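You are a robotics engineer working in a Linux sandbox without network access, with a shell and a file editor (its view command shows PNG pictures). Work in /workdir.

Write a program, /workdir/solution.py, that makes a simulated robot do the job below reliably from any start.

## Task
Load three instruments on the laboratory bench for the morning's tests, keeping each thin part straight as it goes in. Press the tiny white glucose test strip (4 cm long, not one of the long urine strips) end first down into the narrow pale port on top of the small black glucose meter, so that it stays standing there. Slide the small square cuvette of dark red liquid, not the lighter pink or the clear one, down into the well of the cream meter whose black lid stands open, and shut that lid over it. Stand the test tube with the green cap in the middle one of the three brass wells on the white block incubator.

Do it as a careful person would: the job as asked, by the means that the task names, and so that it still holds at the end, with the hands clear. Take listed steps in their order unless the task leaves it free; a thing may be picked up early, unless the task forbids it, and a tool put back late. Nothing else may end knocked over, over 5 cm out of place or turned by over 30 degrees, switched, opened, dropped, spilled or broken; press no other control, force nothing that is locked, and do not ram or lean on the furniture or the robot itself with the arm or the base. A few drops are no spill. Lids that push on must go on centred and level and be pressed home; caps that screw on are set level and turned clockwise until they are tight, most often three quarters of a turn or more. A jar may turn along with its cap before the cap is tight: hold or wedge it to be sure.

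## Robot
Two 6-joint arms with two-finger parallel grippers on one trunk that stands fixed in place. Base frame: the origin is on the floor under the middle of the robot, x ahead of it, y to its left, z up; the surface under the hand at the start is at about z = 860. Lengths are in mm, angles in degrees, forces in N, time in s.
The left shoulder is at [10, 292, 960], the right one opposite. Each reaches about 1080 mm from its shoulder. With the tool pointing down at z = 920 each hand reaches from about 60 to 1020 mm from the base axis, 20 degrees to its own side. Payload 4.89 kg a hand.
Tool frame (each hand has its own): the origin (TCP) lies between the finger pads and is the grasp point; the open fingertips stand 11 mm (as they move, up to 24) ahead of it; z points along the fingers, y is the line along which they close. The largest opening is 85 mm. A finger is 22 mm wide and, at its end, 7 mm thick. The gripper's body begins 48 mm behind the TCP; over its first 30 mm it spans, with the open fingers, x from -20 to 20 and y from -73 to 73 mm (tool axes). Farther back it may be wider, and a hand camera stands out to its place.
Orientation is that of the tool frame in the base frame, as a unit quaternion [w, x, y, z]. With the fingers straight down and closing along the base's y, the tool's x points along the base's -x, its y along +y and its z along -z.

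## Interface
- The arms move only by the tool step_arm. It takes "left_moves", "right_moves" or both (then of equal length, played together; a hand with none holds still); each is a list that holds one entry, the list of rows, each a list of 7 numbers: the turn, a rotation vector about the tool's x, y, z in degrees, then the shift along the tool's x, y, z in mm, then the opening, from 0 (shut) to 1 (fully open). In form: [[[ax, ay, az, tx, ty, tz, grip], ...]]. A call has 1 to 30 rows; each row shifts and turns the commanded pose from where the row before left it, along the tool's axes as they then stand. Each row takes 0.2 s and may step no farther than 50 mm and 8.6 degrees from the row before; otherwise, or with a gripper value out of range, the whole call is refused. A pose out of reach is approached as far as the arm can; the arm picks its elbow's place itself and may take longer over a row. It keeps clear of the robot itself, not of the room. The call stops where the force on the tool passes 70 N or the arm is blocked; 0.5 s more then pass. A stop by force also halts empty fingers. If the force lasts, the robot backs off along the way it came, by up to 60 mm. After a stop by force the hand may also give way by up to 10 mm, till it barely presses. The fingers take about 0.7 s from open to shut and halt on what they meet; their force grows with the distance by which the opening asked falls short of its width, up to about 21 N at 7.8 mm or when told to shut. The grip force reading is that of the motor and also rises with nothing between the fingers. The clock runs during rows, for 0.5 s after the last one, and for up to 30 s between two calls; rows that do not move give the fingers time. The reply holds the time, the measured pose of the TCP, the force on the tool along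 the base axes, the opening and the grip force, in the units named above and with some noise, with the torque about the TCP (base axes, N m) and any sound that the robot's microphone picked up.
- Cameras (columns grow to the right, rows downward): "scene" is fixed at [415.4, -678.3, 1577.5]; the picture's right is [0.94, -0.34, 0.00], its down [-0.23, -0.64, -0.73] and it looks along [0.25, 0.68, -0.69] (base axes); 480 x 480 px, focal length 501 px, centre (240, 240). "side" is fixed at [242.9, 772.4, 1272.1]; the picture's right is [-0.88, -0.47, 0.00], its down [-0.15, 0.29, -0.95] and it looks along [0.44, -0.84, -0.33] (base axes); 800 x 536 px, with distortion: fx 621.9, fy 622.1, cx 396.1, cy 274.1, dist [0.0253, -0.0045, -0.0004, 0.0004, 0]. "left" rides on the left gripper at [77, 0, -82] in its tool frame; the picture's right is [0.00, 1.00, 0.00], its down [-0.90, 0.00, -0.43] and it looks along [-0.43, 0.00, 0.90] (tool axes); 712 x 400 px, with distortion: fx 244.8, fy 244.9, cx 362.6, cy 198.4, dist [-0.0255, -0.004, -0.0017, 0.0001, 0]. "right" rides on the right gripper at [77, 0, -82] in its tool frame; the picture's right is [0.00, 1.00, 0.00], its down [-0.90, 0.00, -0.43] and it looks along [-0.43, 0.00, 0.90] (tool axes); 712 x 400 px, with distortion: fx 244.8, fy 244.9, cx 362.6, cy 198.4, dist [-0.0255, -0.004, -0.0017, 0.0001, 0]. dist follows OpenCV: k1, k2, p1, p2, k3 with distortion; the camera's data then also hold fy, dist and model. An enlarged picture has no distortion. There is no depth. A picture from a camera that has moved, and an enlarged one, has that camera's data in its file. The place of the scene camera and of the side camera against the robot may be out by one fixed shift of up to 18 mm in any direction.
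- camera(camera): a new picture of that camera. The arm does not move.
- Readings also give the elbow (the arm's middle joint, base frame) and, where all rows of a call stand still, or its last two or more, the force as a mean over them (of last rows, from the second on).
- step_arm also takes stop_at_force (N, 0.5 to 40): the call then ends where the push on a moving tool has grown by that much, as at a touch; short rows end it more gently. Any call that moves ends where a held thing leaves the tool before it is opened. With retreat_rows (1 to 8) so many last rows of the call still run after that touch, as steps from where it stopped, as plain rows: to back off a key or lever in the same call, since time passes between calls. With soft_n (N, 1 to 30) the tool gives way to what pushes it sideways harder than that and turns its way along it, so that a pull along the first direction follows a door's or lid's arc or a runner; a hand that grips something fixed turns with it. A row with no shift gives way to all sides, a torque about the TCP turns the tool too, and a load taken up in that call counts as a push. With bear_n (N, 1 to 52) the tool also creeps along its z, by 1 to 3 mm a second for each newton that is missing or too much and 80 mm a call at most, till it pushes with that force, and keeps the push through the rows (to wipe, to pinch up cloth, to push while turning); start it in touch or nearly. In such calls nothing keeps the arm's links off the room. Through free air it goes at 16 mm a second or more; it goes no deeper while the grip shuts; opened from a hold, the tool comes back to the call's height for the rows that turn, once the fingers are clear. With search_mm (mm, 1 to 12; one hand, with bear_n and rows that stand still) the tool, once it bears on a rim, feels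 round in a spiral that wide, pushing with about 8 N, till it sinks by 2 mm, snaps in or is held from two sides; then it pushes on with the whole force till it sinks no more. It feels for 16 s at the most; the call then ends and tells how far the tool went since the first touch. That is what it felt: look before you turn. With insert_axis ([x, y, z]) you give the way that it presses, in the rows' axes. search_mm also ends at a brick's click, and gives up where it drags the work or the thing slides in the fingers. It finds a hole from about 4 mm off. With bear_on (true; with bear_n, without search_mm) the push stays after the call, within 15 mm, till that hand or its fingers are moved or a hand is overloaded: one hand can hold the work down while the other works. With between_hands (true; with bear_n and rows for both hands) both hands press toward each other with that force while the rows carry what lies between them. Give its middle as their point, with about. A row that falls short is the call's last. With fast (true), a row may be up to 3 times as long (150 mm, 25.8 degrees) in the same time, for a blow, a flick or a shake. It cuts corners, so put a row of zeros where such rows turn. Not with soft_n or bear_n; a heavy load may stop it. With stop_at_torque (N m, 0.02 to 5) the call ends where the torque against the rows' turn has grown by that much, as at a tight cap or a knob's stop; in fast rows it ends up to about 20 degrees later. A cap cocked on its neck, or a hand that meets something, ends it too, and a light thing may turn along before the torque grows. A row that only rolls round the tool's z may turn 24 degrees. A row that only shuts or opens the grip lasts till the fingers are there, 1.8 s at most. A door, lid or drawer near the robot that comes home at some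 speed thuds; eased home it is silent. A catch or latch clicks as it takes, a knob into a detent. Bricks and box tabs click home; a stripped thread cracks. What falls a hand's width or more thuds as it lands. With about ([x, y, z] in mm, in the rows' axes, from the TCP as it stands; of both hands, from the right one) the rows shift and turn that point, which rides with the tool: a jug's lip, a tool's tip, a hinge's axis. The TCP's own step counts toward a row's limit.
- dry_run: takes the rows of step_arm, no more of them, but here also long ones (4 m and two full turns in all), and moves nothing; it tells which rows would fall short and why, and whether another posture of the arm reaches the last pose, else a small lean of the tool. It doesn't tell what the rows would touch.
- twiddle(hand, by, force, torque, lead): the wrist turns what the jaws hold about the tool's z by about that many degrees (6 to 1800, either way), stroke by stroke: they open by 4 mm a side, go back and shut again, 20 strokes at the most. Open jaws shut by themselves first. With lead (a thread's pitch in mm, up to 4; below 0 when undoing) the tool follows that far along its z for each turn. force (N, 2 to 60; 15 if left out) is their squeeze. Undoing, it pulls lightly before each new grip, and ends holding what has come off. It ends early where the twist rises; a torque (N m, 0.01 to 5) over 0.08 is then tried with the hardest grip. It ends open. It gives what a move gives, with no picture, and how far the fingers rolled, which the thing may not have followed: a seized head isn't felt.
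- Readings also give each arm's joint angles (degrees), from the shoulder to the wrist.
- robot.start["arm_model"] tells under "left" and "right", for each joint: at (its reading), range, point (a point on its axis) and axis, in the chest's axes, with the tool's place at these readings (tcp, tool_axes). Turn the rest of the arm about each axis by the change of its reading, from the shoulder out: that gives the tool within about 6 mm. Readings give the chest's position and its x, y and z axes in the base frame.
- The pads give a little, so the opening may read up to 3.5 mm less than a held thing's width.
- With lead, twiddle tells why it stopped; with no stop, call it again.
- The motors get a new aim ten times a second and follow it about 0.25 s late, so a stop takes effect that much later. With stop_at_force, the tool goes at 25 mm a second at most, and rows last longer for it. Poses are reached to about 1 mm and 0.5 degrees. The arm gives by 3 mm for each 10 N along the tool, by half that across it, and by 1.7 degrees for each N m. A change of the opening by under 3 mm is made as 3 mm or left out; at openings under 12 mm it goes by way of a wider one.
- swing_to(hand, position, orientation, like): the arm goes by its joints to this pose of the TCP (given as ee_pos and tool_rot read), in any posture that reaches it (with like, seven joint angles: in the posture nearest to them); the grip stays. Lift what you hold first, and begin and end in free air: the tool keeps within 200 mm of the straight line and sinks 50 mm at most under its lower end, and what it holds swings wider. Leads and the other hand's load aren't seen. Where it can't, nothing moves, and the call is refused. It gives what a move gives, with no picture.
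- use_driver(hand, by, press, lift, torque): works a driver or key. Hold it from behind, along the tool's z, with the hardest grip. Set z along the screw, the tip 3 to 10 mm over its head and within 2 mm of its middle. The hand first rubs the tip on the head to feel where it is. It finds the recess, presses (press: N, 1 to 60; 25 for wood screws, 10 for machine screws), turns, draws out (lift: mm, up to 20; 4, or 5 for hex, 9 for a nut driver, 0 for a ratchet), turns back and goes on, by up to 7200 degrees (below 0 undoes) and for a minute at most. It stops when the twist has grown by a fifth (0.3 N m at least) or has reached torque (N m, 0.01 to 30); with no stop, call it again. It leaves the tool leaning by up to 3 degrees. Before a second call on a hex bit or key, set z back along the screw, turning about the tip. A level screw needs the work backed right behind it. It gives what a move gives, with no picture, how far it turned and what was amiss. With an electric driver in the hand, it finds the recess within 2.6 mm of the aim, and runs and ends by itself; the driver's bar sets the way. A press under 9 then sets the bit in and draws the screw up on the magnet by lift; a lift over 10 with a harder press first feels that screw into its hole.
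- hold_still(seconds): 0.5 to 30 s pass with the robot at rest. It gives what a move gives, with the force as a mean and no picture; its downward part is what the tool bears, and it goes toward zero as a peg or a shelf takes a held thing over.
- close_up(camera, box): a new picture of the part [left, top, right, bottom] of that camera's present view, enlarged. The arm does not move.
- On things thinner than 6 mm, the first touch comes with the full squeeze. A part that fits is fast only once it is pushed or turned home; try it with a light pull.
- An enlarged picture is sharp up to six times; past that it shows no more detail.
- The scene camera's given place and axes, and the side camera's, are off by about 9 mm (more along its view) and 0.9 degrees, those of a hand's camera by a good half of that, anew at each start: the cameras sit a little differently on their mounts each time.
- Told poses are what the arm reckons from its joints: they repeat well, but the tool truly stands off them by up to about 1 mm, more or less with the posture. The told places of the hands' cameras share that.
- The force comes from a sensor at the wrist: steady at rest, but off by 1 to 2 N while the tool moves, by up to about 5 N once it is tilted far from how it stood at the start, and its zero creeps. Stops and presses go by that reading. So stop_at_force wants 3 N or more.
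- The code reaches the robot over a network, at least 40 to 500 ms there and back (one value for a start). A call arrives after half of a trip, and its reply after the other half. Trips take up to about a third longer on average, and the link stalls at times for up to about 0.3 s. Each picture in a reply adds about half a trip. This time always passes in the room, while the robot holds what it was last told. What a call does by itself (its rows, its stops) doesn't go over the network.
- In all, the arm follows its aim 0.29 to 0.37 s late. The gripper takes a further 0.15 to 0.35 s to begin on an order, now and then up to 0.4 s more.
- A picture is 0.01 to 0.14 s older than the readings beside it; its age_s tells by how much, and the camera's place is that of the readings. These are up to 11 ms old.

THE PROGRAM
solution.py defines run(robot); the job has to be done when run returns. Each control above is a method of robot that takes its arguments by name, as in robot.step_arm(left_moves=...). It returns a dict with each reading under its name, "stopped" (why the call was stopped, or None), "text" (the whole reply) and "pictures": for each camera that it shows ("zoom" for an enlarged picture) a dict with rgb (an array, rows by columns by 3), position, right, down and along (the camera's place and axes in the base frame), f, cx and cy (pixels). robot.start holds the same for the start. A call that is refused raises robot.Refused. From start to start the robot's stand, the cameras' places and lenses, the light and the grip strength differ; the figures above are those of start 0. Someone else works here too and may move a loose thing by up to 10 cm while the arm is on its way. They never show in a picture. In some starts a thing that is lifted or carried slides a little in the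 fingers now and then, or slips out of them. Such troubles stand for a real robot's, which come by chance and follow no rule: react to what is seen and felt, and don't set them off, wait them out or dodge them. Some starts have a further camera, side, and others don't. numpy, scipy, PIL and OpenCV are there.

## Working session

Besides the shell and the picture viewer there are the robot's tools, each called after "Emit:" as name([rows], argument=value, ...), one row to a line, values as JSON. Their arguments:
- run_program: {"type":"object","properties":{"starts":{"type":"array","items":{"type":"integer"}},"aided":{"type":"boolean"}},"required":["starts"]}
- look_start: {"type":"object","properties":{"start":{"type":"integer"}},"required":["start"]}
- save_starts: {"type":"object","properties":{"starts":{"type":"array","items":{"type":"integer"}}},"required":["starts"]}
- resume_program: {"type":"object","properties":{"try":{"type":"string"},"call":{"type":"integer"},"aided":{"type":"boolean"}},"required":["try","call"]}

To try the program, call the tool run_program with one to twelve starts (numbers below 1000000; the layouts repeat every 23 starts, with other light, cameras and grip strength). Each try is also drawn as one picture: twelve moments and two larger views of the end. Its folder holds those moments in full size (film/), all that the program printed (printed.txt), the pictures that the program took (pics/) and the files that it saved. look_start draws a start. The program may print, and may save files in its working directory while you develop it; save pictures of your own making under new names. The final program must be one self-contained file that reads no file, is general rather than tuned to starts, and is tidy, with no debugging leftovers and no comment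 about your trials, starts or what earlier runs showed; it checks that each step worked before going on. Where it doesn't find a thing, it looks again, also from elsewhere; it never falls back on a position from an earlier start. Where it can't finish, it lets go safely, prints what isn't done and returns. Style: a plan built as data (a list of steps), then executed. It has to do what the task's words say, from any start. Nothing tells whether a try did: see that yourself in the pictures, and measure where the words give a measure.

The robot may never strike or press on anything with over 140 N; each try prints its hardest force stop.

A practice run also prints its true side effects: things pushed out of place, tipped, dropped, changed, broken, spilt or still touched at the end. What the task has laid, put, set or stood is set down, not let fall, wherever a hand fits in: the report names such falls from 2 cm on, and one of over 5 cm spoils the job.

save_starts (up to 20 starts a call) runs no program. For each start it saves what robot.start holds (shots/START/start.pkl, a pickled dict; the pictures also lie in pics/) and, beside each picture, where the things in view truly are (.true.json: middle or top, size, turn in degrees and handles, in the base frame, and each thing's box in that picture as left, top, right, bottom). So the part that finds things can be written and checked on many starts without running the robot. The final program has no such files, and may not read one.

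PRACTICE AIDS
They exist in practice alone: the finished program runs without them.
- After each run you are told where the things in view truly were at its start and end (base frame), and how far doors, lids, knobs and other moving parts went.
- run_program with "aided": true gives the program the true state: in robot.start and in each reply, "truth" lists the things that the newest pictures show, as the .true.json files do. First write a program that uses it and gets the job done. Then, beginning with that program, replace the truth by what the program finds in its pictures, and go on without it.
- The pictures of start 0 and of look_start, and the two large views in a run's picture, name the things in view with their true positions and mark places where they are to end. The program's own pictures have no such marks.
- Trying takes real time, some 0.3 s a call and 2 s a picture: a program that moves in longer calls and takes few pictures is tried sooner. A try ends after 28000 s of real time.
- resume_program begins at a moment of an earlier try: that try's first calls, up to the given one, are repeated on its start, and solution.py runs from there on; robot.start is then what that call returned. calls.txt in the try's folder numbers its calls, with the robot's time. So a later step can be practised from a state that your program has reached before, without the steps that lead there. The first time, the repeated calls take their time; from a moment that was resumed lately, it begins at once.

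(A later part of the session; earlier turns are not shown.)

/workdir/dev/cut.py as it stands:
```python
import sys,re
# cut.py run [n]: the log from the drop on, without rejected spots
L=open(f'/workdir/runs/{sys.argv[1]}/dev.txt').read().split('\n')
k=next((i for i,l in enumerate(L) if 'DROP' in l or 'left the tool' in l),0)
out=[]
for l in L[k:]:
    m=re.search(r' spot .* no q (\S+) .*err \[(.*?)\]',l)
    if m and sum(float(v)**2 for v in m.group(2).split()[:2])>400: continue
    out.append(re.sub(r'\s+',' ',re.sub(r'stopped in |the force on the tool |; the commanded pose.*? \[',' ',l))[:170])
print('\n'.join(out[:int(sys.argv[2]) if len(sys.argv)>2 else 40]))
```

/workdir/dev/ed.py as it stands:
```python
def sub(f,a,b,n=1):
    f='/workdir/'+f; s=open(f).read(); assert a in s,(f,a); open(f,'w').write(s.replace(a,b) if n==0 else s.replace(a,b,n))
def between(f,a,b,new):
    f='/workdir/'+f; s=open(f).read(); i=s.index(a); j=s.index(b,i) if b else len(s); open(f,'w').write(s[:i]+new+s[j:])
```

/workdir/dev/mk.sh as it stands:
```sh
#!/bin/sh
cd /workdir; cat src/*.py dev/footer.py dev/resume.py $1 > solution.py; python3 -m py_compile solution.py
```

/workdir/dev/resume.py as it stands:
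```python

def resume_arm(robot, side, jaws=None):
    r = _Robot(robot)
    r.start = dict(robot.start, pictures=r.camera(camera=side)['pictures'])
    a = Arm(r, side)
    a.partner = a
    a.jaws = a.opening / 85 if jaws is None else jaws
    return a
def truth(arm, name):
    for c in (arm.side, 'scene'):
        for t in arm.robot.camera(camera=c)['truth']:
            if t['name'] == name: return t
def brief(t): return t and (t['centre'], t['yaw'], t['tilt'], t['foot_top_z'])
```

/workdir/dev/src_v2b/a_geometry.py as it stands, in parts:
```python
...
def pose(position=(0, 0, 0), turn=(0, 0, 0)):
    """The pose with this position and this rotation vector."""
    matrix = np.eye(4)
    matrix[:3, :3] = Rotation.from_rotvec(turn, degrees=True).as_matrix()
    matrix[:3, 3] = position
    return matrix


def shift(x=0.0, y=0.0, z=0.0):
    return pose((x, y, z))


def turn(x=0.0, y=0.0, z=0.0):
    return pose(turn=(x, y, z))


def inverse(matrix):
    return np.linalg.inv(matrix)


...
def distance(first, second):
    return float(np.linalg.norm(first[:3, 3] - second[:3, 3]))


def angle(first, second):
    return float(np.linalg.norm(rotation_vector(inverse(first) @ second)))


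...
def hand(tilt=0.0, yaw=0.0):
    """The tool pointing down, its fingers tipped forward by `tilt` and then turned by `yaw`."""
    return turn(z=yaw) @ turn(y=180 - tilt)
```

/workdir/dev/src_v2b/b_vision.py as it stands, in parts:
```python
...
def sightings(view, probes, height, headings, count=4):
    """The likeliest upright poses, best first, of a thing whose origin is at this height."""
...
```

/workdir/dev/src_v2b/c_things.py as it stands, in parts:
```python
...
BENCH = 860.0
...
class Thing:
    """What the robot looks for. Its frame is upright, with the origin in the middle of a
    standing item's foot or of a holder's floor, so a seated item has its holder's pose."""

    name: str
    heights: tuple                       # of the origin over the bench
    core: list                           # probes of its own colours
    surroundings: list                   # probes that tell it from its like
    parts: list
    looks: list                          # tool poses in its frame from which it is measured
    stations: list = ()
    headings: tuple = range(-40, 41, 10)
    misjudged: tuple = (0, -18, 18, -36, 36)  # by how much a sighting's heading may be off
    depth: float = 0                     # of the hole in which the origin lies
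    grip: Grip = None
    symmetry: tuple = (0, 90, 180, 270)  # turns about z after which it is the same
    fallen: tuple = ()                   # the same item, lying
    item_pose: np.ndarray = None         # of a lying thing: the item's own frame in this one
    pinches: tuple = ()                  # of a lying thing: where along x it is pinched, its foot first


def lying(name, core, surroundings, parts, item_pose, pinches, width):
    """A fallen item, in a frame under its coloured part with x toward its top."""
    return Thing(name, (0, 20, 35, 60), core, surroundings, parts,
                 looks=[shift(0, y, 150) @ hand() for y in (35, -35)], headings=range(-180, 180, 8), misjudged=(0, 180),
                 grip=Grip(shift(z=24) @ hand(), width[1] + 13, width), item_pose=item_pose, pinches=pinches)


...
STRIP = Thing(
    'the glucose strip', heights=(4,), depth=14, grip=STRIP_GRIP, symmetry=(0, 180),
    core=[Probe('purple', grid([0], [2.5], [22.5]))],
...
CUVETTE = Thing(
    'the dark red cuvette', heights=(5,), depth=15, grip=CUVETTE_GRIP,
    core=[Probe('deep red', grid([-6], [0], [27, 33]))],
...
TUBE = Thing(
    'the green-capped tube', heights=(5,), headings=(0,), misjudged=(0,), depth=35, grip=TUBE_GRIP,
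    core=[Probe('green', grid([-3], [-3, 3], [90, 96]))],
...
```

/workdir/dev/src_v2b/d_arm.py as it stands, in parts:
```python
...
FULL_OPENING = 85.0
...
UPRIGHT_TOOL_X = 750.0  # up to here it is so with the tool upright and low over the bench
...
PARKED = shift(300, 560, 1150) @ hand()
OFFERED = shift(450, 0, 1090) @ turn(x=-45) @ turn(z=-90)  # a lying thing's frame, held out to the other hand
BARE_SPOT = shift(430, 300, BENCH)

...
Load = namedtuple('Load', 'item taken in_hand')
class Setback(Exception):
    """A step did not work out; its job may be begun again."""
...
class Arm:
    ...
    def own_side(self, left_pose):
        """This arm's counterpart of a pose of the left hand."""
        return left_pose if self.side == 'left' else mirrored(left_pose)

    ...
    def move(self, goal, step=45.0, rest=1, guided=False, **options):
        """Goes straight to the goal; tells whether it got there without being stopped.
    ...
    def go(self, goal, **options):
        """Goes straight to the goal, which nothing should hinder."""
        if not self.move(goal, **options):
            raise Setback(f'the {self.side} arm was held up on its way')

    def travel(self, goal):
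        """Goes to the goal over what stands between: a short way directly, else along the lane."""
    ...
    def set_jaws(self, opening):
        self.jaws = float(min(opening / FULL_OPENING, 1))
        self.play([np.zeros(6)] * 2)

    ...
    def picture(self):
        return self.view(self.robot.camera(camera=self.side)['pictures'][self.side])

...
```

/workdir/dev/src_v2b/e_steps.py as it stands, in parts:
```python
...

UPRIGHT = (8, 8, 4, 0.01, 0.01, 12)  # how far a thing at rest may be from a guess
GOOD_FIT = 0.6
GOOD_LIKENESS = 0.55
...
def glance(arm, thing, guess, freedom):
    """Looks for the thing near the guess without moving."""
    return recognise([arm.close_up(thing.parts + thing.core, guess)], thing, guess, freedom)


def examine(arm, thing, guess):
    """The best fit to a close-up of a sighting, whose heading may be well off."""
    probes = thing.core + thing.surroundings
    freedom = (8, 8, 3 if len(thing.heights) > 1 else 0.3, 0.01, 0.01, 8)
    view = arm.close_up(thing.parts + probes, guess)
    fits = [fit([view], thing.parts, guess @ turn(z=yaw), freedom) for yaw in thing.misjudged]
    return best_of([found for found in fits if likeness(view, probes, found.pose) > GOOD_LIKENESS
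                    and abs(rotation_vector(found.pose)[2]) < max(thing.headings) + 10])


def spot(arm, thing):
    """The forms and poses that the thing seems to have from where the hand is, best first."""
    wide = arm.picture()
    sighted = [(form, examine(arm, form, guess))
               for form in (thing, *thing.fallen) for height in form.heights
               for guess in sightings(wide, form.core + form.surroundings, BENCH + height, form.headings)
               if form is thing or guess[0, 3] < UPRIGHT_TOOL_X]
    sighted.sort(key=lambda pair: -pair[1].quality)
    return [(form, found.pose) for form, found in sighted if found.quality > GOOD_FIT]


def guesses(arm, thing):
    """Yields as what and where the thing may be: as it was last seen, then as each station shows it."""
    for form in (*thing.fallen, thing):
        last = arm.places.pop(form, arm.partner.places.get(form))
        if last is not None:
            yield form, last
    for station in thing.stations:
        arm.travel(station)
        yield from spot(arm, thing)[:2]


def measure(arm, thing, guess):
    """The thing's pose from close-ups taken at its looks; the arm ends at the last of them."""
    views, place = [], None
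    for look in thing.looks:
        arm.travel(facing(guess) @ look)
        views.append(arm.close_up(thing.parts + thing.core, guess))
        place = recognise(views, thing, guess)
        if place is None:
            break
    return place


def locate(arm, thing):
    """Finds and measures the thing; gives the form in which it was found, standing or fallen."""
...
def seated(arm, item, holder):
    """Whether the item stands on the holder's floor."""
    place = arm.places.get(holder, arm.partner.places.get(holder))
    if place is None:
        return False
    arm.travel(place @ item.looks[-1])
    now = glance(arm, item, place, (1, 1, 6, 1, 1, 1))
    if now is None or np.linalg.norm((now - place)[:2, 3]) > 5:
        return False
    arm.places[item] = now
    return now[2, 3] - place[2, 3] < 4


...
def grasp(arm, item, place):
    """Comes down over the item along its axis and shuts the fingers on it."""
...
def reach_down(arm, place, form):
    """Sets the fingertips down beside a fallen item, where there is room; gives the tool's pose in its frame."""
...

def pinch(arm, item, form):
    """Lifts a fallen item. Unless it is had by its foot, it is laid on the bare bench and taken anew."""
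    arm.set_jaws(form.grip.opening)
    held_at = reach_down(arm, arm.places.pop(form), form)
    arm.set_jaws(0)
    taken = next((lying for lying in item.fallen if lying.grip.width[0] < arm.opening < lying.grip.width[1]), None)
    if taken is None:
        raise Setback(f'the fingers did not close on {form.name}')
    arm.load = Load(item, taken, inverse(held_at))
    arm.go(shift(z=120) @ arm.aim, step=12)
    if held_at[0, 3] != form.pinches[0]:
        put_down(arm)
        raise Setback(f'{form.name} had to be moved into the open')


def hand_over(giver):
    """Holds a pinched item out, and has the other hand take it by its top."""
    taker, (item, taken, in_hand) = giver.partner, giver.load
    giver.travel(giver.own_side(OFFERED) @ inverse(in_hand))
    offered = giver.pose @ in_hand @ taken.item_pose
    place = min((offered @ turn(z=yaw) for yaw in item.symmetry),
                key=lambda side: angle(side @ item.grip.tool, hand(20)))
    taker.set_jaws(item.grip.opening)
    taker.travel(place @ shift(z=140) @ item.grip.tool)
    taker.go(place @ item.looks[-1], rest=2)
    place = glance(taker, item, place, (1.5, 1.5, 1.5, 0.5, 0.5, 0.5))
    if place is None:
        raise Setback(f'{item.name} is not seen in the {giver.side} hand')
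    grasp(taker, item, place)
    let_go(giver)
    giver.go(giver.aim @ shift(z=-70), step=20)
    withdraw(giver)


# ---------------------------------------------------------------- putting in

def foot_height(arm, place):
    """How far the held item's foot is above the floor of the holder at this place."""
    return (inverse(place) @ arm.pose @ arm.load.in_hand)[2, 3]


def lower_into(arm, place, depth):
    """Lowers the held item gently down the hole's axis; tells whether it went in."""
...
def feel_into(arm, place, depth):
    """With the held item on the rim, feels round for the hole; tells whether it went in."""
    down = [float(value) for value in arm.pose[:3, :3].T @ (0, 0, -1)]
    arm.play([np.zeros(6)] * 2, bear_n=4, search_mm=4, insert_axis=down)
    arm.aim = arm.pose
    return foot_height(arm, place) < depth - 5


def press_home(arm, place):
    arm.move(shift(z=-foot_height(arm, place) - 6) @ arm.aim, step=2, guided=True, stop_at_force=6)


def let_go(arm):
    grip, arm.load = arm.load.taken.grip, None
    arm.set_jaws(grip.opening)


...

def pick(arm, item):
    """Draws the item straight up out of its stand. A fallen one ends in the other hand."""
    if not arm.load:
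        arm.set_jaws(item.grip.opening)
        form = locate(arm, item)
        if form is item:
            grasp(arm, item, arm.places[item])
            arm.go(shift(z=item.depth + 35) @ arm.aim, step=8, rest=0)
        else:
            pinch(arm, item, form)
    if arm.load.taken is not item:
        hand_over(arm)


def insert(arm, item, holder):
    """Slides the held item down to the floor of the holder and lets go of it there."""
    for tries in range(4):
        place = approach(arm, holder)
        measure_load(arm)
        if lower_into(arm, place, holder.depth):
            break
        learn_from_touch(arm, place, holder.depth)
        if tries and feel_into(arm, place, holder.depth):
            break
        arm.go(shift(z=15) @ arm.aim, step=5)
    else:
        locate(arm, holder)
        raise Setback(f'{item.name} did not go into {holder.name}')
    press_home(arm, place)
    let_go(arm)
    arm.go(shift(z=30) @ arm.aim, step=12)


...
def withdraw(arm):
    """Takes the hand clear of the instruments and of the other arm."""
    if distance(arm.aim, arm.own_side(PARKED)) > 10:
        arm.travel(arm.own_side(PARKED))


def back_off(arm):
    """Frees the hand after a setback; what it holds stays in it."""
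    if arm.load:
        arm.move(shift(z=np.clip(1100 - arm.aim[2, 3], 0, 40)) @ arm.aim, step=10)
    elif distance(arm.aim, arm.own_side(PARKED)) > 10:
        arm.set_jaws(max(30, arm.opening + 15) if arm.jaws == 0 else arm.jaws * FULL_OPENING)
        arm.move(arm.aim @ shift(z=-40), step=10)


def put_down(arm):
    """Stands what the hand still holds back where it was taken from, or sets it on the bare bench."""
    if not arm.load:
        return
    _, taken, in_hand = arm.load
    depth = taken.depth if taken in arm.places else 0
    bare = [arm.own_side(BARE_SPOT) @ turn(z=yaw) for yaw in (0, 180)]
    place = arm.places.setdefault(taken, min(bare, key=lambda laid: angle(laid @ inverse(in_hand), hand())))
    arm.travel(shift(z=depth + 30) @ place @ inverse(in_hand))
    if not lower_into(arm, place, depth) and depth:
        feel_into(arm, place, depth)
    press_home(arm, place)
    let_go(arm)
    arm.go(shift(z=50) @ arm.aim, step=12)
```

Emit:
run_program(starts=[4,6,7,8], aided=true)

```text
start 4: the program ran to its end; ended at 227 s after 146 calls; force stops 0; side effects: none; picture: runs/029_start4/film.png
truly, at the start (base frame, mm): glucose strip middle [640.0, -430.0, 884.0], turned -90.0 degrees; glucose meter strip port top [560.0, -470.0, 920.0], turned -90.0 degrees; sample cuvette middle [560.0, -110.0, 888.0], turned -90.0 degrees; haemoglobin meter cuvette well top [855.0, -130.0, 932.0], turned -90.0 degrees; haemoglobin meter lid middle [936.0, -130.0, 977.0], turned to 95.0 degrees (shut 0.0, open 95.0); reagent tube middle [550.0, 400.0, 915.0], turned -90.0 degrees; block incubator middle well top [855.0, 100.0, 948.0], turned -90.0 degrees; sponge middle [550.0, -280.0, 876.0]; glucose meter middle [545.0,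 -470.0, 897.0], turned -90.0 degrees; blood tube middle [530.0, 150.0, 915.0], turned -90.0 degrees; control cuvette middle [560.0, -150.0, 888.0], turned -90.0 degrees; blood tube middle [530.0, 230.0, 915.0], turned -90.0 degrees; blood tube middle [570.0, 110.0, 915.0], turned -90.0 degrees; blood tube middle [570.0, 190.0, 915.0], turned -90.0 degrees; dropper cap middle [550.0, -560.0, 911.0], turned -90.0 degrees; label printer print key middle [750.0, -400.0, 937.0], slid to -0.0 (shut 0.0, open 2.0)
truly, at the end (base frame, mm): glucose strip middle [561.0, -470.0, 940.0], turned -90.0 degrees; glucose meter strip port top [560.0, -470.0, 920.0], turned -90.0 degrees; sample cuvette middle [560.0, -110.0, 888.0], turned -90.0 degrees; haemoglobin meter cuvette well top [855.0, -130.0, 932.0], turned -90.0 degrees; haemoglobin meter lid middle [936.0, -130.0, 977.0], turned to 95.0 degrees (shut 0.0, open 95.0); reagent tube middle [550.0, 400.0, 915.0], turned -90.0 degrees; block incubator middle well top [855.0, 100.0, 948.0], turned -90.0 degrees; glucose meter middle [545.0, -470.0, 897.0], turned -90.0 degrees; dropper cap middle [550.0, -560.0, 911.0], turned -90.0 degrees; control dropper middle [550.0, -560.0, 890.0], turned -90.0 degrees; strip stand middle [640.0, -448.0, 869.0], turned -89.0 degrees; label printer power switch middle [718.0, -416.0, 902.0], turned to -0.0 degrees (shut 0.0, open 24.0); urine strip reader power switch middle [746.0, -550.0, 944.0], turned to -0.0 degrees (shut 0.0, open 24.0); label printer print key middle [750.0, -400.0, 937.0], slid to -0.0 (shut 0.0, open 2.0); sponge middle [550.0, -280.0, 876.0]; urine strip reader start key middle [747.0, -640.0, 944.0], slid to -0.0 (shut 0.0, open 2.0)
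truly, parts that move: haemoglobin meter lid turns from 0 (shut) to 95 (open) degrees: 95 at the start, 95 to 95 on the way, 95 at the end; label printer print key slides from 0 (shut) to 2 (open) mm: -0 at the start, -0 to -0 on the way, -0 at the end; microscope photo key slides from 0 (shut) to 2 (open) mm: -0 at the start, -0 to -0 on the way, -0 at the end; label printer power switch turns from 0 (shut) to 24 (open) degrees: -0 at the start, -0 to -0 on the way, -0 at the end; urine strip reader power switch turns from 0 (shut) to 24 (open) degrees: -0 at the start, -0 to -0 on the way, -0 at the end; urine strip reader start key slides from 0 (shut) to 2 (open) mm: -0 at the start, -0 to -0 on the way, -0 at the end; label printer lid turns from 0 (shut) to 95 (open) degrees: -0 at the start, -0 to -0 on the way, -0 at the end; haemoglobin meter zero key slides from 0 (shut) to 2 (open) mm: -0 at the start, -0 to -0 on the way, -0 at the end
Setback: dropped on purpose.
All three instruments are loaded and the lid is shut.

start 6: the program ran to its end; ended at 446 s after 268 calls; force stops 0; side effects: none; picture: runs/029_start6/film.png
truly, at the start (base frame, mm): glucose strip middle [690.0, -380.0, 884.0], turned -90.0 degrees; glucose meter strip port top [610.0, -420.0, 920.0], turned -90.0 degrees; sample cuvette middle [610.0, -60.0, 888.0], turned -90.0 degrees; haemoglobin meter cuvette well top [905.0, -80.0, 932.0], turned -90.0 degrees; haemoglobin meter lid middle [986.0, -80.0, 977.0], turned to 95.0 degrees (shut 0.0, open 95.0); reagent tube middle [600.0, 450.0, 915.0], turned -90.0 degrees; block incubator middle well top [905.0, 150.0, 948.0], turned -90.0 degrees; blood tube middle [580.0, 200.0, 915.0], turned -90.0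 degrees; blood tube middle [620.0, 160.0, 915.0], turned -90.0 degrees; blood tube middle [580.0, 280.0, 915.0], turned -90.0 degrees; blood tube middle [620.0, 240.0, 915.0], turned -90.0 degrees; sample rack middle [600.0, 220.0, 885.0], turned -90.0 degrees; blank cuvette middle [610.0, -20.0, 888.0], turned -90.0 degrees; cuvette stand middle [610.0, -60.0, 870.0], turned -90.0 degrees; sponge middle [600.0, -230.0, 876.0]; centrifuge timer dial middle [708.0, 344.0, 932.0], turned to 0.0 degrees (shut 0.0, open 120.0)
truly, at the end (base frame, mm): glucose strip middle [665.0, -528.0, 861.0], turned 116.0 degrees; glucose meter strip port top [610.0, -420.0, 920.0], turned -90.0 degrees; sample cuvette middle [610.0, -60.0, 888.0], turned -90.0 degrees; haemoglobin meter cuvette well top [905.0, -80.0, 932.0], turned -90.0 degrees; haemoglobin meter lid middle [986.0, -80.0, 977.0], turned to 95.0 degrees (shut 0.0, open 95.0); reagent tube middle [600.0, 450.0, 915.0], turned -90.0 degrees; block incubator middle well top [905.0, 150.0, 948.0], turned -90.0 degrees; glucose meter middle [595.0, -420.0, 897.0], turned -90.0 degrees; strip stand middle [691.0, -398.0, 869.0], turned -90.0 degrees; dropper cap middle [600.0, -510.0, 911.0], turned -90.0 degrees; control dropper middle [600.0, -510.0, 890.0], turned -90.0 degrees; urine strip reader power switch middle [796.0, -500.0, 944.0], turned to -0.0 degrees (shut 0.0, open 24.0); label printer power switch middle [768.0, -366.0, 902.0], turned to -0.0 degrees (shut 0.0, open 24.0); label printer print key middle [800.0, -350.0, 937.0], slid to -0.0 (shut 0.0, open 2.0); urine strip reader start key middle [797.0, -590.0, 944.0], slid to -0.0 (shut 0.0, open 2.0); urine strip reader tray middle [823.0, -550.0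, 872.0], slid to 0.0 (shut 0.0, open 135.0)
truly, parts that move: haemoglobin meter lid turns from 0 (shut) to 95 (open) degrees: 95 at the start, 95 to 95 on the way, 95 at the end; centrifuge timer dial turns from 0 (shut) to 120 (open) degrees: 0 at the start, 0 to 0 on the way, 0 at the end; label printer power switch turns from 0 (shut) to 24 (open) degrees: -0 at the start, -0 to -0 on the way, -0 at the end; label printer print key slides from 0 (shut) to 2 (open) mm: -0 at the start, -0 to -0 on the way, -0 at the end; urine strip reader power switch turns from 0 (shut) to 24 (open) degrees: -0 at the start, -0 to -0 on the way, -0 at the end; urine strip reader start key slides from 0 (shut) to 2 (open) mm: -0 at the start, -0 to -0 on the way, -0 at the end; urine strip reader tray slides from 0 (shut) to 135 (open) mm: 0 at the start, 0 to 0 on the way, 0 at the end; haemoglobin meter read key slides from 0 (shut) to 2 (open) mm: -0 at the start, -0 to -0 on the way, -0 at the end
Setback: dropped on purpose.
Setback: the fingers did not close on the fallen strip.
Setback: the fingers did not close on the fallen strip.
Setback: the fingers did not close on the fallen strip.
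Setback: the fingers did not close on the fallen strip.
Not done: press the strip into the glucose meter (the fingers did not close on the fallen strip).

start 7: the program ran to its end; ended at 204 s after 141 calls; force stops 0; side effects: none; picture: runs/029_start7/film.png
truly, at the start (base frame, mm): glucose strip middle [640.0, -430.0, 884.0], turned -90.0 degrees; glucose meter strip port top [560.0, -470.0, 920.0], turned -90.0 degrees; sample cuvette middle [560.0, -110.0, 888.0], turned -90.0 degrees; haemoglobin meter cuvette well top [855.0, -130.0, 932.0], turned -90.0 degrees; haemoglobin meter lid middle [936.0, -130.0, 977.0], turned to 95.0 degrees (shut 0.0, open 95.0); reagent tube middle [550.0, 400.0, 915.0], turned -90.0 degrees; block incubator middle well top [855.0, 100.0, 948.0], turned -90.0 degrees; sponge middle [550.0, -280.0, 876.0]; blood tube middle [530.0, 150.0, 915.0], turned -90.0 degrees; control cuvette middle [560.0, -150.0, 888.0], turned -90.0 degrees; blood tube middle [530.0, 230.0, 915.0], turned -90.0 degrees; blood tube middle [570.0, 190.0, 915.0], turned -90.0 degrees; blood tube middle [570.0, 110.0, 915.0], turned -90.0 degrees; cuvette stand middle [560.0, -110.0, 870.0], turned -90.0 degrees; blank cuvette middle [560.0, -70.0, 888.0], turned -90.0 degrees; sample rack middle [550.0, 170.0, 885.0], turned -90.0 degrees
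truly, at the end (base frame, mm): glucose strip middle [430.0, 299.0, 880.0], turned -90.0 degrees; glucose meter strip port top [559.0, -470.0, 920.0], turned -89.0 degrees; sample cuvette middle [560.0, -110.0, 888.0], turned -90.0 degrees; haemoglobin meter cuvette well top [855.0, -130.0, 932.0], turned -90.0 degrees; haemoglobin meter lid middle [936.0, -130.0, 977.0], turned to 95.0 degrees (shut 0.0, open 95.0); reagent tube middle [550.0, 400.0, 915.0], turned -90.0 degrees; block incubator middle well top [855.0, 100.0, 948.0], turned -90.0 degrees; blood tube middle [530.0, 230.0, 915.0], turned -90.0 degrees; spore test vial middle [550.0, 360.0, 899.0], turned -90.0 degrees; work rack middle [550.0, 380.0, 880.0], turned -90.0 degrees; blood tube middle [570.0, 190.0, 915.0], turned -90.0 degrees; blood tube middle [530.0, 150.0, 915.0], turned -90.0 degrees; balance tube middle [550.0, 440.0, 915.0], turned -90.0 degrees; sample rack middle [550.0, 170.0, 885.0], turned -90.0 degrees; centrifuge stop key middle [643.0, 349.0, 915.0], slid to -0.0 (shut 0.0, open 2.0); centrifuge timer dial middle [658.0, 294.0, 932.0], turned to 0.0 degrees (shut 0.0, open 120.0)
truly, parts that move: haemoglobin meter lid turns from 0 (shut) to 95 (open) degrees: 95 at the start, 95 to 95 on the way, 95 at the end; microscope photo key slides from 0 (shut) to 2 (open) mm: -0 at the start, -0 to -0 on the way, -0 at the end; label printer print key slides from 0 (shut) to 2 (open) mm: -0 at the start, -0 to -0 on the way, -0 at the end; label printer power switch turns from 0 (shut) to 24 (open) degrees: -0 at the start, -0 to -0 on the way, -0 at the end; urine strip reader power switch turns from 0 (shut) to 24 (open) degrees: -0 at the start, -0 to -0 on the way, -0 at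 the end; urine strip reader start key slides from 0 (shut) to 2 (open) mm: -0 at the start, -0 to -0 on the way, -0 at the end; label printer lid turns from 0 (shut) to 95 (open) degrees: -0 at the start, -0 to -0 on the way, -0 at the end; haemoglobin meter read key slides from 0 (shut) to 2 (open) mm: -0 at the start, -0 to -0 on the way, -0 at the end
Setback: dropped on purpose.
Setback: the fallen strip had to be moved into the open.
Setback: the left arm was held up on its way.
Setback: the left arm was held up on its way.
Setback: the left arm was held up on its way.
Not done: press the strip into the glucose meter (the left arm was held up on its way).

start 8: the program ran to its end; ended at 210 s after 172 calls; force stops 0; side effects: none; picture: runs/029_start8/film.png
truly, at the start (base frame, mm): glucose strip middle [640.0, -380.0, 884.0], turned -90.0 degrees; glucose meter strip port top [560.0, -420.0, 920.0], turned -90.0 degrees; sample cuvette middle [560.0, -60.0, 888.0], turned -90.0 degrees; haemoglobin meter cuvette well top [855.0, -80.0, 932.0], turned -90.0 degrees; haemoglobin meter lid middle [936.0, -80.0, 977.0], turned to 95.0 degrees (shut 0.0, open 95.0); reagent tube middle [550.0, 450.0, 915.0], turned -90.0 degrees; block incubator middle well top [855.0, 150.0, 948.0], turned -90.0 degrees; blood tube middle [570.0, 160.0, 915.0], turned -90.0 degrees; blood tube middle [530.0, 200.0, 915.0], turned -90.0 degrees; blood tube middle [570.0, 240.0, 915.0], turned -90.0 degrees; blood tube middle [530.0, 280.0, 915.0], turned -90.0 degrees; sample rack middle [550.0, 220.0, 885.0], turned -90.0 degrees; block incubator heat dial middle [718.0, 108.0, 919.0], turned to 0.0 degrees (shut 0.0, open 90.0); block incubator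 power switch middle [717.0, 205.0, 910.0], turned to -0.0 degrees (shut 0.0, open 24.0); sponge middle [550.0, -230.0, 876.0]; centrifuge timer dial middle [658.0, 344.0, 932.0], turned to 0.0 degrees (shut 0.0, open 120.0)
truly, at the end (base frame, mm): glucose strip middle [501.0, -455.0, 861.0], turned -177.0 degrees; glucose meter strip port top [560.0, -418.0, 920.0], turned -91.0 degrees; sample cuvette middle [560.0, -60.0, 888.0], turned -90.0 degrees; haemoglobin meter cuvette well top [855.0, -80.0, 932.0], turned -90.0 degrees; haemoglobin meter lid middle [936.0, -80.0, 977.0], turned to 95.0 degrees (shut 0.0, open 95.0); reagent tube middle [550.0, 450.0, 915.0], turned -90.0 degrees; block incubator middle well top [855.0, 150.0, 948.0], turned -90.0 degrees; dropper cap middle [550.0, -510.0, 911.0], turned -90.0 degrees; control dropper middle [550.0, -510.0, 890.0], turned -90.0 degrees; glucose meter middle [545.0, -418.0, 897.0], turned -91.0 degrees; strip stand middle [640.0, -398.0, 869.0], turned -91.0 degrees; urine test strip middle [540.0, -665.0, 883.0], turned 0.0 degrees; label printer power switch middle [718.0, -366.0, 902.0], turned to -0.0 degrees (shut 0.0, open 24.0); strip rest middle [540.0, -700.0, 871.0], turned -90.0 degrees; urine strip reader power switch middle [746.0, -500.0, 944.0], turned to -0.0 degrees (shut 0.0, open 24.0); sponge middle [550.0, -230.0, 876.0]
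truly, parts that move: haemoglobin meter lid turns from 0 (shut) to 95 (open) degrees: 95 at the start, 95 to 95 on the way, 95 at the end; block incubator heat dial turns from 0 (shut) to 90 (open) degrees: 0 at the start, 0 to 0 on the way, 0 at the end; block incubator power switch turns from 0 (shut) to 24 (open) degrees: -0 at the start, -0 to -0 on the way, -0 at the end; centrifuge timer dial turns from 0 (shut) to 120 (open) degrees: 0 at the start, 0 to 0 on the way, 0 at the end; label printer power switch turns from 0 (shut) to 24 (open) degrees: -0 at the start, -0 to -0 on the way, -0 at the end; label printer print key slides from 0 (shut) to 2 (open) mm: -0 at the start, -0 to -0 on the way, -0 at the end; urine strip reader power switch turns from 0 (shut) to 24 (open) degrees: -0 at the start, -0 to -0 on the way, -0 at the end; urine strip reader start key slides from 0 (shut) to 2 (open) mm: -0 at the start, -0 to -0 on the way, -0 at the end
Setback: dropped on purpose.
Setback: the fingers did not close on the fallen strip.
Setback: the fingers did not close on the fallen strip.
Setback: the fingers did not close on the fallen strip.
Setback: the fingers did not close on the fallen strip.
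Not done: press the strip into the glucose meter (the fingers did not close on the fallen strip).
```

```bash
cd /workdir; for s in 4 7; do python3 dev/cut.py 029_start$s 70 | grep -v " spot \|fallen strip [12]" | cut -c1-190; echo; done; for s in 6 8; do python3 dev/cut.py 029_start$s 70 | grep "lies\|STOP" | head -5; done; grep -n "approach\|travel\|move" runs/029_start7/trace.txt | tail -14 | cut -c1-170
```

```text
 73.0 DROP the glucose strip row 8 [ 539.3 -470.7 999.2]
 73.0 lies [ 633. -431. 898.] (2, -84.0)
 81.4 #7 glance lucose strip 1 no q 0.81 like [0.03] err [-73.16 -39.42 35.87] yaw 0.0
 86.6 #8 measure lucose strip 1 OK q 1.00 like [1.] err [ 4.42 0.14 -11.4 ] yaw 6.4
 90.8 #9 measure lucose strip 2 no q 0.42 like [1. 0.] err [ 6.32 0.35 -15.05] yaw 5.6
 105.5 #12 measure lucose strip 1 OK q 1.00 like [1.] err [ 3.76 -0.28 -10.2 ] yaw 6.0
 111.2 #13 measure lucose strip 2 no q 0.39 like [1. 0.] err [ 6.6 -0.12 -15.72] yaw 5.0
 117.8 #14 measure lucose strip 1 no q 0.38 like [0.] err [ -92.12 -129.05 -14.73] yaw -9.1
 141.8 #16 measure lucose strip 1 no q 0.15 like [0.] err [ 7.83 -14.45 -14.01] yaw 2.9
 157.3 #19 measure lucose strip 1 no q 0.54 like [0.] err [ 0.38 -1.34 -13.86] yaw 5.8
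 171.7 #22 measure lucose strip 1 OK q 1.00 like [1.] err [ 3.78 -0.2 -9.82] yaw 6.2
 177.6 #23 measure lucose strip 2 OK q 0.98 like [1. 1.] err [-0.76 -0.58 -1.43] yaw 6.4
 181.8 #24 measure lucose strip 1 OK q 1.00 like [1.] err [-0.06 -0.35 -3.03] yaw 6.2
 187.7 #25 measure lucose strip 2 OK q 0.95 like [1. 1.] err [-0.54 -0.38 -2.1 ] yaw 7.4
 200.9 #26 glance meter's port 1 OK q 0.99 like [1.] err [-0.43 -0.61 -0.59] yaw -0.1
 200.9 #27 load q 1.00 moved [-0.08 -0. 2.59 0. -0. 0. ] err [-0.39 -0.53 1.01] tilt 0 open 1.8
 207.8 call 134 STOP row 4 (right hand): changed by as much as was asked 559.1, -471.6, 976.0] [0.2, 0.0, 1.6] 1.8 []
 207.8 lower False [-0.39 -0.52 15.28]
 211.3 #28 glance meter's port 1 OK q 0.99 like [1.] err [-0.38 -0.72 -0.59] yaw -0.1
 211.3 #29 load q 1.00 moved [-0.01 0. -0.07 -0. -0. 0. ] err [-0.1 -1.45 -0.72] tilt 0 open 1.8
 218.8 lower True [ 0.42 -0.49 7.53]
 221.1 call 142 STOP row 7 (right hand): changed by as much as was asked 559.7, -470.4, 961.7] [0.0, -0.4, 1.3] 1.8 []
 226.4 #30 glance lucose strip 1 OK q 0.68 like [1.] err [-0.77 -0.66 -0.23] yaw 0.2


 56.9 DROP the glucose strip row 7 [ 640. -430.2 1000.1]
 56.9 lies [ 601. -426. 861.] (90, 5.0)
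 63.5 #7 glance lucose strip 1 no q 0.84 like [0.] err [-41.32 -44.7 72.56] yaw -0.2
 66.1 #8 measure lucose strip 1 no q 0.55 like [0.] err [35.63 -4.4 21.56] yaw 0.3
 88.0 call 77 STOP row 7 (right hand): changed by as much as was asked 602.9, -441.5, 942.6] [0.1, -0.1, 0.0] 20.7 []
 95.0 call 80 STOP row 11 (right hand): changed by as much as was asked 600.6, -425.1, 905.7] [-0.5, 0.7, 1.4] 20.7 []
 104.5 call 84 STOP row 7 (right hand): changed by as much as was asked 599.0, -404.4, 884.2] [-0.7, 0.0, 0.5] 20.7 []
 119.1 call 92 STOP row 4 (right hand): changed by as much as was asked 410.1, -299.6, 884.3] [-0.2, 0.2, 0.3] 6.0 []
 119.1 lower False [-0.1 -0.31 0.3 ]
 120.5 call 93 STOP row 4 (right hand): changed by as much as was asked 410.1, -299.6, 884.3] [-0.2, 0.2, 0.4] 6.0 []
 132.9 #19 glance lucose strip 1 no q 0.61 like [0.] err [ 126.98 -170.54 73.27] yaw 0.2
 152.6 call 112 STOP row 7 (right hand): changed by as much as was asked 446.8, -299.5, 884.3] [0.2, -0.3, 0.2] 20.7 []
 168.6 #22 glance lucose strip 1 OK q 1.00 like [1.] err [ 1.16 -13.47 6.25] yaw 84.7
 199.4 call 138 STOP row 5 (left hand): changed by as much as was asked 430.6, 299.1, 903.9] [0.3, 0.0, 0.4] 1.6 []
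 199.4 lower False [ 0.54 -0.67 0.22]
 200.7 call 139 STOP row 3 (left hand): changed by as much as was asked 430.2, 299.2, 903.9] [0.3, 0.0, 0.2] 1.6 []


 70.8 lies [ 688. -447. 861.] (90, 116.0)
 140.4 call 94 STOP row 11 (right hand): changed by as much as was asked 676.4, -453.7, 901.6] [-1.3, 0.1, 3.5] 20.9 []
 148.7 call 97 STOP row 11 (right hand): changed by as much as was asked 691.7, -445.8, 901.9] [-0.4, 0.0, 0.7] 20.9 []
 156.8 call 100 STOP row 11 (right hand): changed by as much as was asked 709.4, -437.5, 901.8] [0.3, -0.2, 1.3] 20.9 []
 168.4 call 104 STOP row 9 (right hand): changed by as much as was asked 668.6, -457.3, 884.2] [-0.8, 0.5, 0.8] 20.9 []
 59.1 lies [ 500. -455. 861.] (90, -178.0)
 96.0 call 79 STOP row 10 (right hand): changed by as much as was asked 500.6, -469.4, 884.8] [0.1, 0.5, 0.5] 20.7 []
 131.9 call 109 STOP row 8 (right hand): changed by as much as was asked 501.5, -470.2, 884.8] [-0.2, -0.3, 0.6] 20.7 []
 168.1 call 139 STOP row 8 (right hand): changed by as much as was asked 500.9, -469.8, 884.9] [-0.5, -0.1, 1.1] 20.7 []
 204.4 call 169 STOP row 9 (right hand): changed by as much as was asked 502.3, -469.1, 884.9] [-0.3, 0.1, 0.9] 20.7 []
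81: 181.2 127 move 15 aim [ 300. -560. 1150.] off [ 0.3 -0.5 -0.7] [-0.11 -0.11 -0.11] F [0.3, 0.3, -0.2] open 20.7 {}
82: 183.9 128 move 13 aim [ 539.67 -547.89 1043.68] off [-30.77 195.59  21.22] [ 11.84 -12.49 -29.17] F [0.8, -0.2, -0.1] open 1.6 {}
83: 185.0 129 move 5 aim [ 508.9 -352.3 1100. ] off [ -1.    1.8 -27.2] [ 0.33 -0.34 -0.08] F [0.5, -0.7, -0.8] open 1.6 {}
84: 185.9 130 move 5 aim [ 539.67 -547.89 1043.68] off [-32.37 196.19  28.62] [ 11.67 -12.99 -29.17] F [0.4, 0.1, -0.4] open 1.6 {}
85: 187.1 131 move 4 aim [ 507.3 -351.7 1100. ] off [ -0.8   1.  -20.2] [-0.02 -0.27 -0.06] F [0.6, -0.2, -0.5] open 1.6 {}
86: 188.0 132 move 5 aim [ 539.67 -547.89 1043.68] off [-33.37 195.69  35.62] [ 11.26 -13.4  -28.6 ] F [0.5, -0.1, -0.2] open 1.6 {}
87: 189.1 133 move 4 aim [ 506.3 -352.2 1100. ] off [ -1.    1.6 -14.4] [-0.06 -0.11 -0.08] F [0.5, -0.4, -0.8] open 1.6 {}
88: 193.2 134 move 15 aim [ 430.    299.68 1043.68] off [-3.   -0.88 -1.98] [ 0.08 -0.11 -0.16] F [0.8, -0.3, 0.1] open 1.6 {}
89: 194.9 135 move 5 aim [430.   299.68 933.68] off [-2.   -0.08 -0.38] [ 0.08 -0.11 -0.16] F [0.4, -0.2, 0.1] open 1.6 {}
90: 196.7 136 move 4 aim [430.   299.68 912.68] off [-0.8  -0.18 -0.38] [ 0.08 -0.11 -0.16] F [0.0, 0.1, 0.2] open 1.6 {'stop_at_force': 4}
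91: 197.8 137 move 2 aim [430.   299.68 907.68] off [-0.8  -0.38 -0.28] [ 0.08 -0.11 -0.16] F [0.2, -0.2, 0.3] open 1.6 {'stop_at_force': 4}
92: 199.4 138 move 7 aim [430.   299.68 896.68] off [ 0.6  -0.58  7.22] [ 0.08 -0.11 -0.16] F [0.3, 0.0, 0.4] open 1.6 {'stop_at_force': 3.5}
93: 200.7 139 move 5 aim [430.6  299.1  897.68] off [-0.4   0.1   6.22] [ 0.08 -0.11 -0.16] F [0.3, 0.0, 0.2] open 1.6 {'stop_at_force': 6}
95: 204.1 141 move 6 aim [430.2 299.2 953.9] off [-0.3 -0.1 -0.1] [ 0.08 -0.11 -0.16] F [0.3, -0.3, -0.9] open 29.9 {}
```

```bash
cd /workdir; cat > dev/x_flip.py <<'E'

def run(robot):
    a = resume_arm(robot, 'right')
    for opening, dy, to, deep in ((14, 5, 26, 0), (14, -5, 26, 0), (14, 4.3, 26, 0), (14, 6, 26, 0), (14, 5, 26, 1), (4, 0, 16, 0), (0, 1.5, 16, 0), (14, 7, 26, 0), (14, -6, 26, 1)):
        t = truth(a, 'glucose strip'); yaw = t['yaw'] % 180 - 270
        place = shift(*t['centre'][:2], 860) @ turn(z=yaw)
        goal = place @ shift(0, dy, 24) @ hand() @ turn(z=180)
        a.set_jaws(opening); a.go(shift(z=25) @ goal); a.go(shift(z=6) @ goal, step=10)
        a.move(shift(z=-8) @ goal, step=1, guided=True, stop_at_force=3)
        z0 = a.pose[2, 3]; t1 = truth(a, 'glucose strip')
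        if deep: a.move(shift(z=-deep) @ a.aim, guided=True)
        a.set_jaws(to)
        a.move(shift(z=40) @ a.aim, step=10); t2 = truth(a, 'glucose strip')
        print(opening, dy, to, deep, 'z', z0, brief(t1)[:3], brief(t2)[:3])
E
dev/mk.sh dev/x_flip.py
```

```text
(no output)
```

Emit:
resume_program(try="023_start3", call=79, aided=true)

```text
start 3: the program ran to its end; ended at 231 s after 84 calls; force stops 0; side effects: none; picture: runs/030_start3/film.png
truly, at the start (base frame, mm): glucose strip middle [690.0, -380.0, 884.0], turned -90.0 degrees; glucose meter strip port top [610.0, -420.0, 920.0], turned -90.0 degrees; sample cuvette middle [610.0, -60.0, 888.0], turned -90.0 degrees; haemoglobin meter cuvette well top [905.0, -80.0, 932.0], turned -90.0 degrees; haemoglobin meter lid middle [986.0, -80.0, 977.0], turned to 95.0 degrees (shut 0.0, open 95.0); reagent tube middle [600.0, 450.0, 915.0], turned -90.0 degrees; block incubator middle well top [905.0, 150.0, 948.0], turned -90.0 degrees; blood tube middle [580.0, 200.0, 915.0], turned -90.0 degrees; blood tube middle [620.0, 160.0, 915.0], turned -90.0 degrees; sponge middle [600.0, -230.0, 876.0]; blood tube middle [620.0, 240.0, 915.0], turned -90.0 degrees; blood tube middle [580.0, 280.0, 915.0], turned -90.0 degrees; sample rack middle [600.0, 220.0, 885.0], turned -90.0 degrees; glucose meter middle [595.0, -420.0, 897.0], turned -90.0 degrees; control cuvette middle [610.0, -100.0, 888.0], turned -90.0 degrees; blank cuvette middle [610.0, -20.0, 888.0], turned -90.0 degrees
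truly, at the end (base frame, mm): glucose strip middle [505.0, -427.0, 861.0], turned -78.0 degrees; glucose meter strip port top [610.0, -420.0, 920.0], turned -90.0 degrees; sample cuvette middle [610.0, -60.0, 888.0], turned -90.0 degrees; haemoglobin meter cuvette well top [905.0, -80.0, 932.0], turned -90.0 degrees; haemoglobin meter lid middle [986.0, -80.0, 977.0], turned to 95.0 degrees (shut 0.0, open 95.0); reagent tube middle [600.0, 450.0, 915.0], turned -90.0 degrees; block incubator middle well top [905.0, 150.0, 948.0], turned -90.0 degrees; glucose meter middle [595.0, -420.0, 897.0], turned -90.0 degrees; dropper cap middle [600.0, -510.0, 911.0], turned -90.0 degrees; control dropper middle [600.0, -510.0, 890.0], turned -90.0 degrees; strip stand middle [690.0, -398.0, 869.0], turned -90.0 degrees; sponge middle [600.0, -230.0, 876.0]; urine test strip middle [590.0, -665.0, 883.0], turned 0.0 degrees; label printer power switch middle [768.0, -366.0, 902.0], turned to -0.0 degrees (shut 0.0, open 24.0); urine test strip middle [590.0, -700.0, 883.0], turned 0.0 degrees; strip rest middle [590.0, -700.0, 871.0], turned -90.0 degrees
truly, parts that move: haemoglobin meter lid turns from 0 (shut) to 95 (open) degrees: 95 at the start, 95 to 95 on the way, 95 at the end; label printer power switch turns from 0 (shut) to 24 (open) degrees: -0 at the start, -0 to -0 on the way, -0 at the end; urine strip reader power switch turns from 0 (shut) to 24 (open) degrees: -0 at the start, -0 to -0 on the way, -0 at the end; label printer print key slides from 0 (shut) to 2 (open) mm: -0 at the start, -0 to -0 on the way, -0 at the end
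14 5 26 0 z 885.5 ([505.0, -431.0, 861.0], -78.0, 90) ([505.0, -431.0, 861.0], -78.0, 90)
14 -5 26 0 z 885.8 ([505.0, -431.0, 861.0], -78.0, 90) ([505.0, -431.0, 861.0], -78.0, 90)
14 4.3 26 0 z 884.5 ([505.0, -432.0, 861.0], -78.0, 90) ([505.0, -432.0, 861.0], -78.0, 90)
14 6 26 0 z 885.7 ([505.0, -432.0, 861.0], -78.0, 90) ([505.0, -432.0, 861.0], -78.0, 90)
14 5 26 1 z 885.6 ([505.0, -432.0, 861.0], -78.0, 90) ([505.0, -430.0, 861.0], -78.0, 90)
4 0 16 0 z 886.0 ([505.0, -430.0, 861.0], -78.0, 90) ([505.0, -428.0, 861.0], -78.0, 90)
0 1.5 16 0 z 885.4 ([505.0, -428.0, 861.0], -78.0, 90) ([504.0, -426.0, 861.0], -78.0, 90)
14 7 26 0 z 885.8 ([505.0, -426.0, 861.0], -78.0, 90) ([505.0, -426.0, 861.0], -78.0, 90)
14 -6 26 1 z 885.7 ([505.0, -426.0, 861.0], -78.0, 90) ([505.0, -427.0, 861.0], -78.0, 90)
```

```bash
cd /workdir && python3 - <<'E'
import sys; sys.path.insert(0,'dev')
from ed import *
# things
sub('src/c_things.py',"    heights: tuple                       # of the origin over the bench","    heights: tuple                       # of the origin over the bench: the usual one, then others it may land at")
sub('src/c_things.py',"heights=(4,), depth=14","heights=(4, 18, 60), depth=14")
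sub('src/c_things.py',"heights=(5,), depth=15","heights=(5, 20), depth=15")
sub('src/c_things.py',"heights=(5,), headings","heights=(5, 40), headings")
# arm
sub('src/d_arm.py',"BARE_SPOT = shift(430, 300, BENCH)","BARE_SPOT = shift(420, -60, BENCH)")
# steps
between('src/e_steps.py','def spot(','def measure(','''def spot(arm, thing):
    """The forms and poses that the thing seems to have from where the hand is, likeliest first."""
    wide, sighted = arm.picture(), []
    for form in (thing, *thing.fallen):
        for height in form.heights:
            for guess in sightings(wide, form.core + form.surroundings, BENCH + height, form.headings):
                found = examine(arm, form, guess)
                if found.quality > GOOD_FIT and (form is thing or guess[0, 3] < UPRIGHT_TOOL_X):
                    sighted.append((found.quality + 0.1 * (height == form.heights[0]), form, found.pose))
    return [(form, place) for _, form, place in sorted(sighted, key=lambda entry: -entry[0])]


def guesses(arm, thing):
    """Yields as what and where the thing may be: as it was last seen, then as each station shows it."""
    yield from [(form, arm.places.pop(form)) for form in (*thing.fallen, thing) if form in arm.places]
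    for station in thing.stations:
        arm.travel(station)
        yield from spot(arm, thing)[:3]


''')
sub('src/e_steps.py',"    freedom = (8, 8, 3 if len(thing.heights) > 1 else 0.3, 0.01, 0.01, 8)\n","")
sub('src/e_steps.py',"guess @ turn(z=yaw), freedom) for yaw in thing.misjudged]","guess @ turn(z=yaw), AT_HEIGHT) for yaw in thing.misjudged]")
sub('src/e_steps.py',"UPRIGHT = (8, 8, 4, 0.01, 0.01, 12)  # how far a thing at rest may be from a guess\n","# How far a thing at rest may be from a guess.\nUPRIGHT = (8, 8, 4, 0.01, 0.01, 12)\nAT_HEIGHT = (8, 8, 0.3, 0.01, 0.01, 8)\n\n")
sub('src/e_steps.py',"    place = arm.places.get(holder, arm.partner.places.get(holder))\n","    place = arm.places.get(holder)\n")
between('src/e_steps.py','def pinch(','# ---------------------------------------------------------------- putting in','''def pinch(arm, item, form):
    """Lifts a fallen item. Unless it is had by its foot, it is laid on the bare bench, to be taken anew."""
    arm.set_jaws(form.grip.opening)
    held_at = reach_down(arm, arm.places.pop(form), form)
    arm.set_jaws(0)
    taken = next((lying for lying in item.fallen if lying.grip.width[0] < arm.opening < lying.grip.width[1]), None)
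    if taken is None:
        raise Setback(f'the fingers did not close on {form.name}')
    arm.load = Load(item, taken, inverse(held_at))
    arm.go(shift(z=120) @ arm.aim, step=12)
    if held_at[0, 3] != form.pinches[0]:
        put_down(arm)


def hand_over(giver):
    """Holds a pinched item out, and has the other hand take it by its top."""
    taker, (item, taken, in_hand) = giver.partner, giver.load
    giver.travel(giver.own_side(OFFERED) @ inverse(in_hand))
    offered = giver.pose @ in_hand @ taken.item_pose
    place = min((offered @ turn(z=yaw) for yaw in item.symmetry),
                key=lambda side: angle(side @ item.grip.tool, hand(20)))
    taker.set_jaws(item.grip.opening)
    taker.travel(place @ shift(z=140) @ item.grip.tool)
    taker.go(place @ item.looks[-1], rest=2)
    place = glance(taker, item, place, (1.5, 1.5, 1.5, 0.5, 0.5, 0.5))
    if place is None:
        raise Setback(f'{item.name} is not seen in the {giver.side} hand')
    grasp(taker, item, place)
    let_go(giver)
    giver.go(giver.aim @ shift(z=-70), step=20)
    withdraw(giver)


def stand_up(arm, item, form):
    """With the other hand's help, stands a fallen item on the bare bench."""
    pinch(arm, item, form)
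    if arm.load:
        hand_over(arm)
        put_down(arm.partner)
        withdraw(arm.partner)


''')
between('src/e_steps.py','def pick(','def insert(','''def pick(arm, item):
    """Draws the item straight up out of its stand."""
    while not arm.load:
        arm.set_jaws(item.grip.opening)
        form = locate(arm, item)
        if form is item:
            grasp(arm, item, arm.places[item])
            arm.go(shift(z=item.depth + 35) @ arm.aim, step=8, rest=0)
        else:
            stand_up(arm, item, form)


''')
between('src/e_steps.py','def back_off(',None,'''def back_off(arm):
    """Frees the hand after a setback; what it holds stays in it."""
    if arm.load:
        arm.move(shift(z=np.clip(1100 - arm.aim[2, 3], 0, 40)) @ arm.aim, step=10)
    elif distance(arm.aim, arm.own_side(PARKED)) > 10:
        arm.set_jaws(max(30, arm.opening + 15) if arm.jaws == 0 else arm.jaws * FULL_OPENING)
        arm.move(arm.aim @ shift(z=-40), step=10)


def put_down(arm):
    """Stands what the hand holds back where it was taken from, or sets it on the bare bench."""
    if not arm.load:
        return
    _, taken, in_hand = arm.load
    depth = taken.depth if taken in arm.places else 0
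    bare = [BARE_SPOT @ turn(z=yaw) for yaw in (0, 180)]
    place = arm.places.setdefault(taken, min(bare, key=lambda laid: angle(laid @ inverse(in_hand), hand())))
    arm.travel(shift(z=depth + 30) @ place @ inverse(in_hand))
    if not lower_into(arm, place, depth) and depth:
        feel_into(arm, place, depth)
    press_home(arm, place)
    let_go(arm)
    arm.go(shift(z=50) @ arm.aim, step=12)
''')
E
sed -n '/^def attempt/,$p' src/f_plan.py >/dev/null
```

```text
(no output)
```

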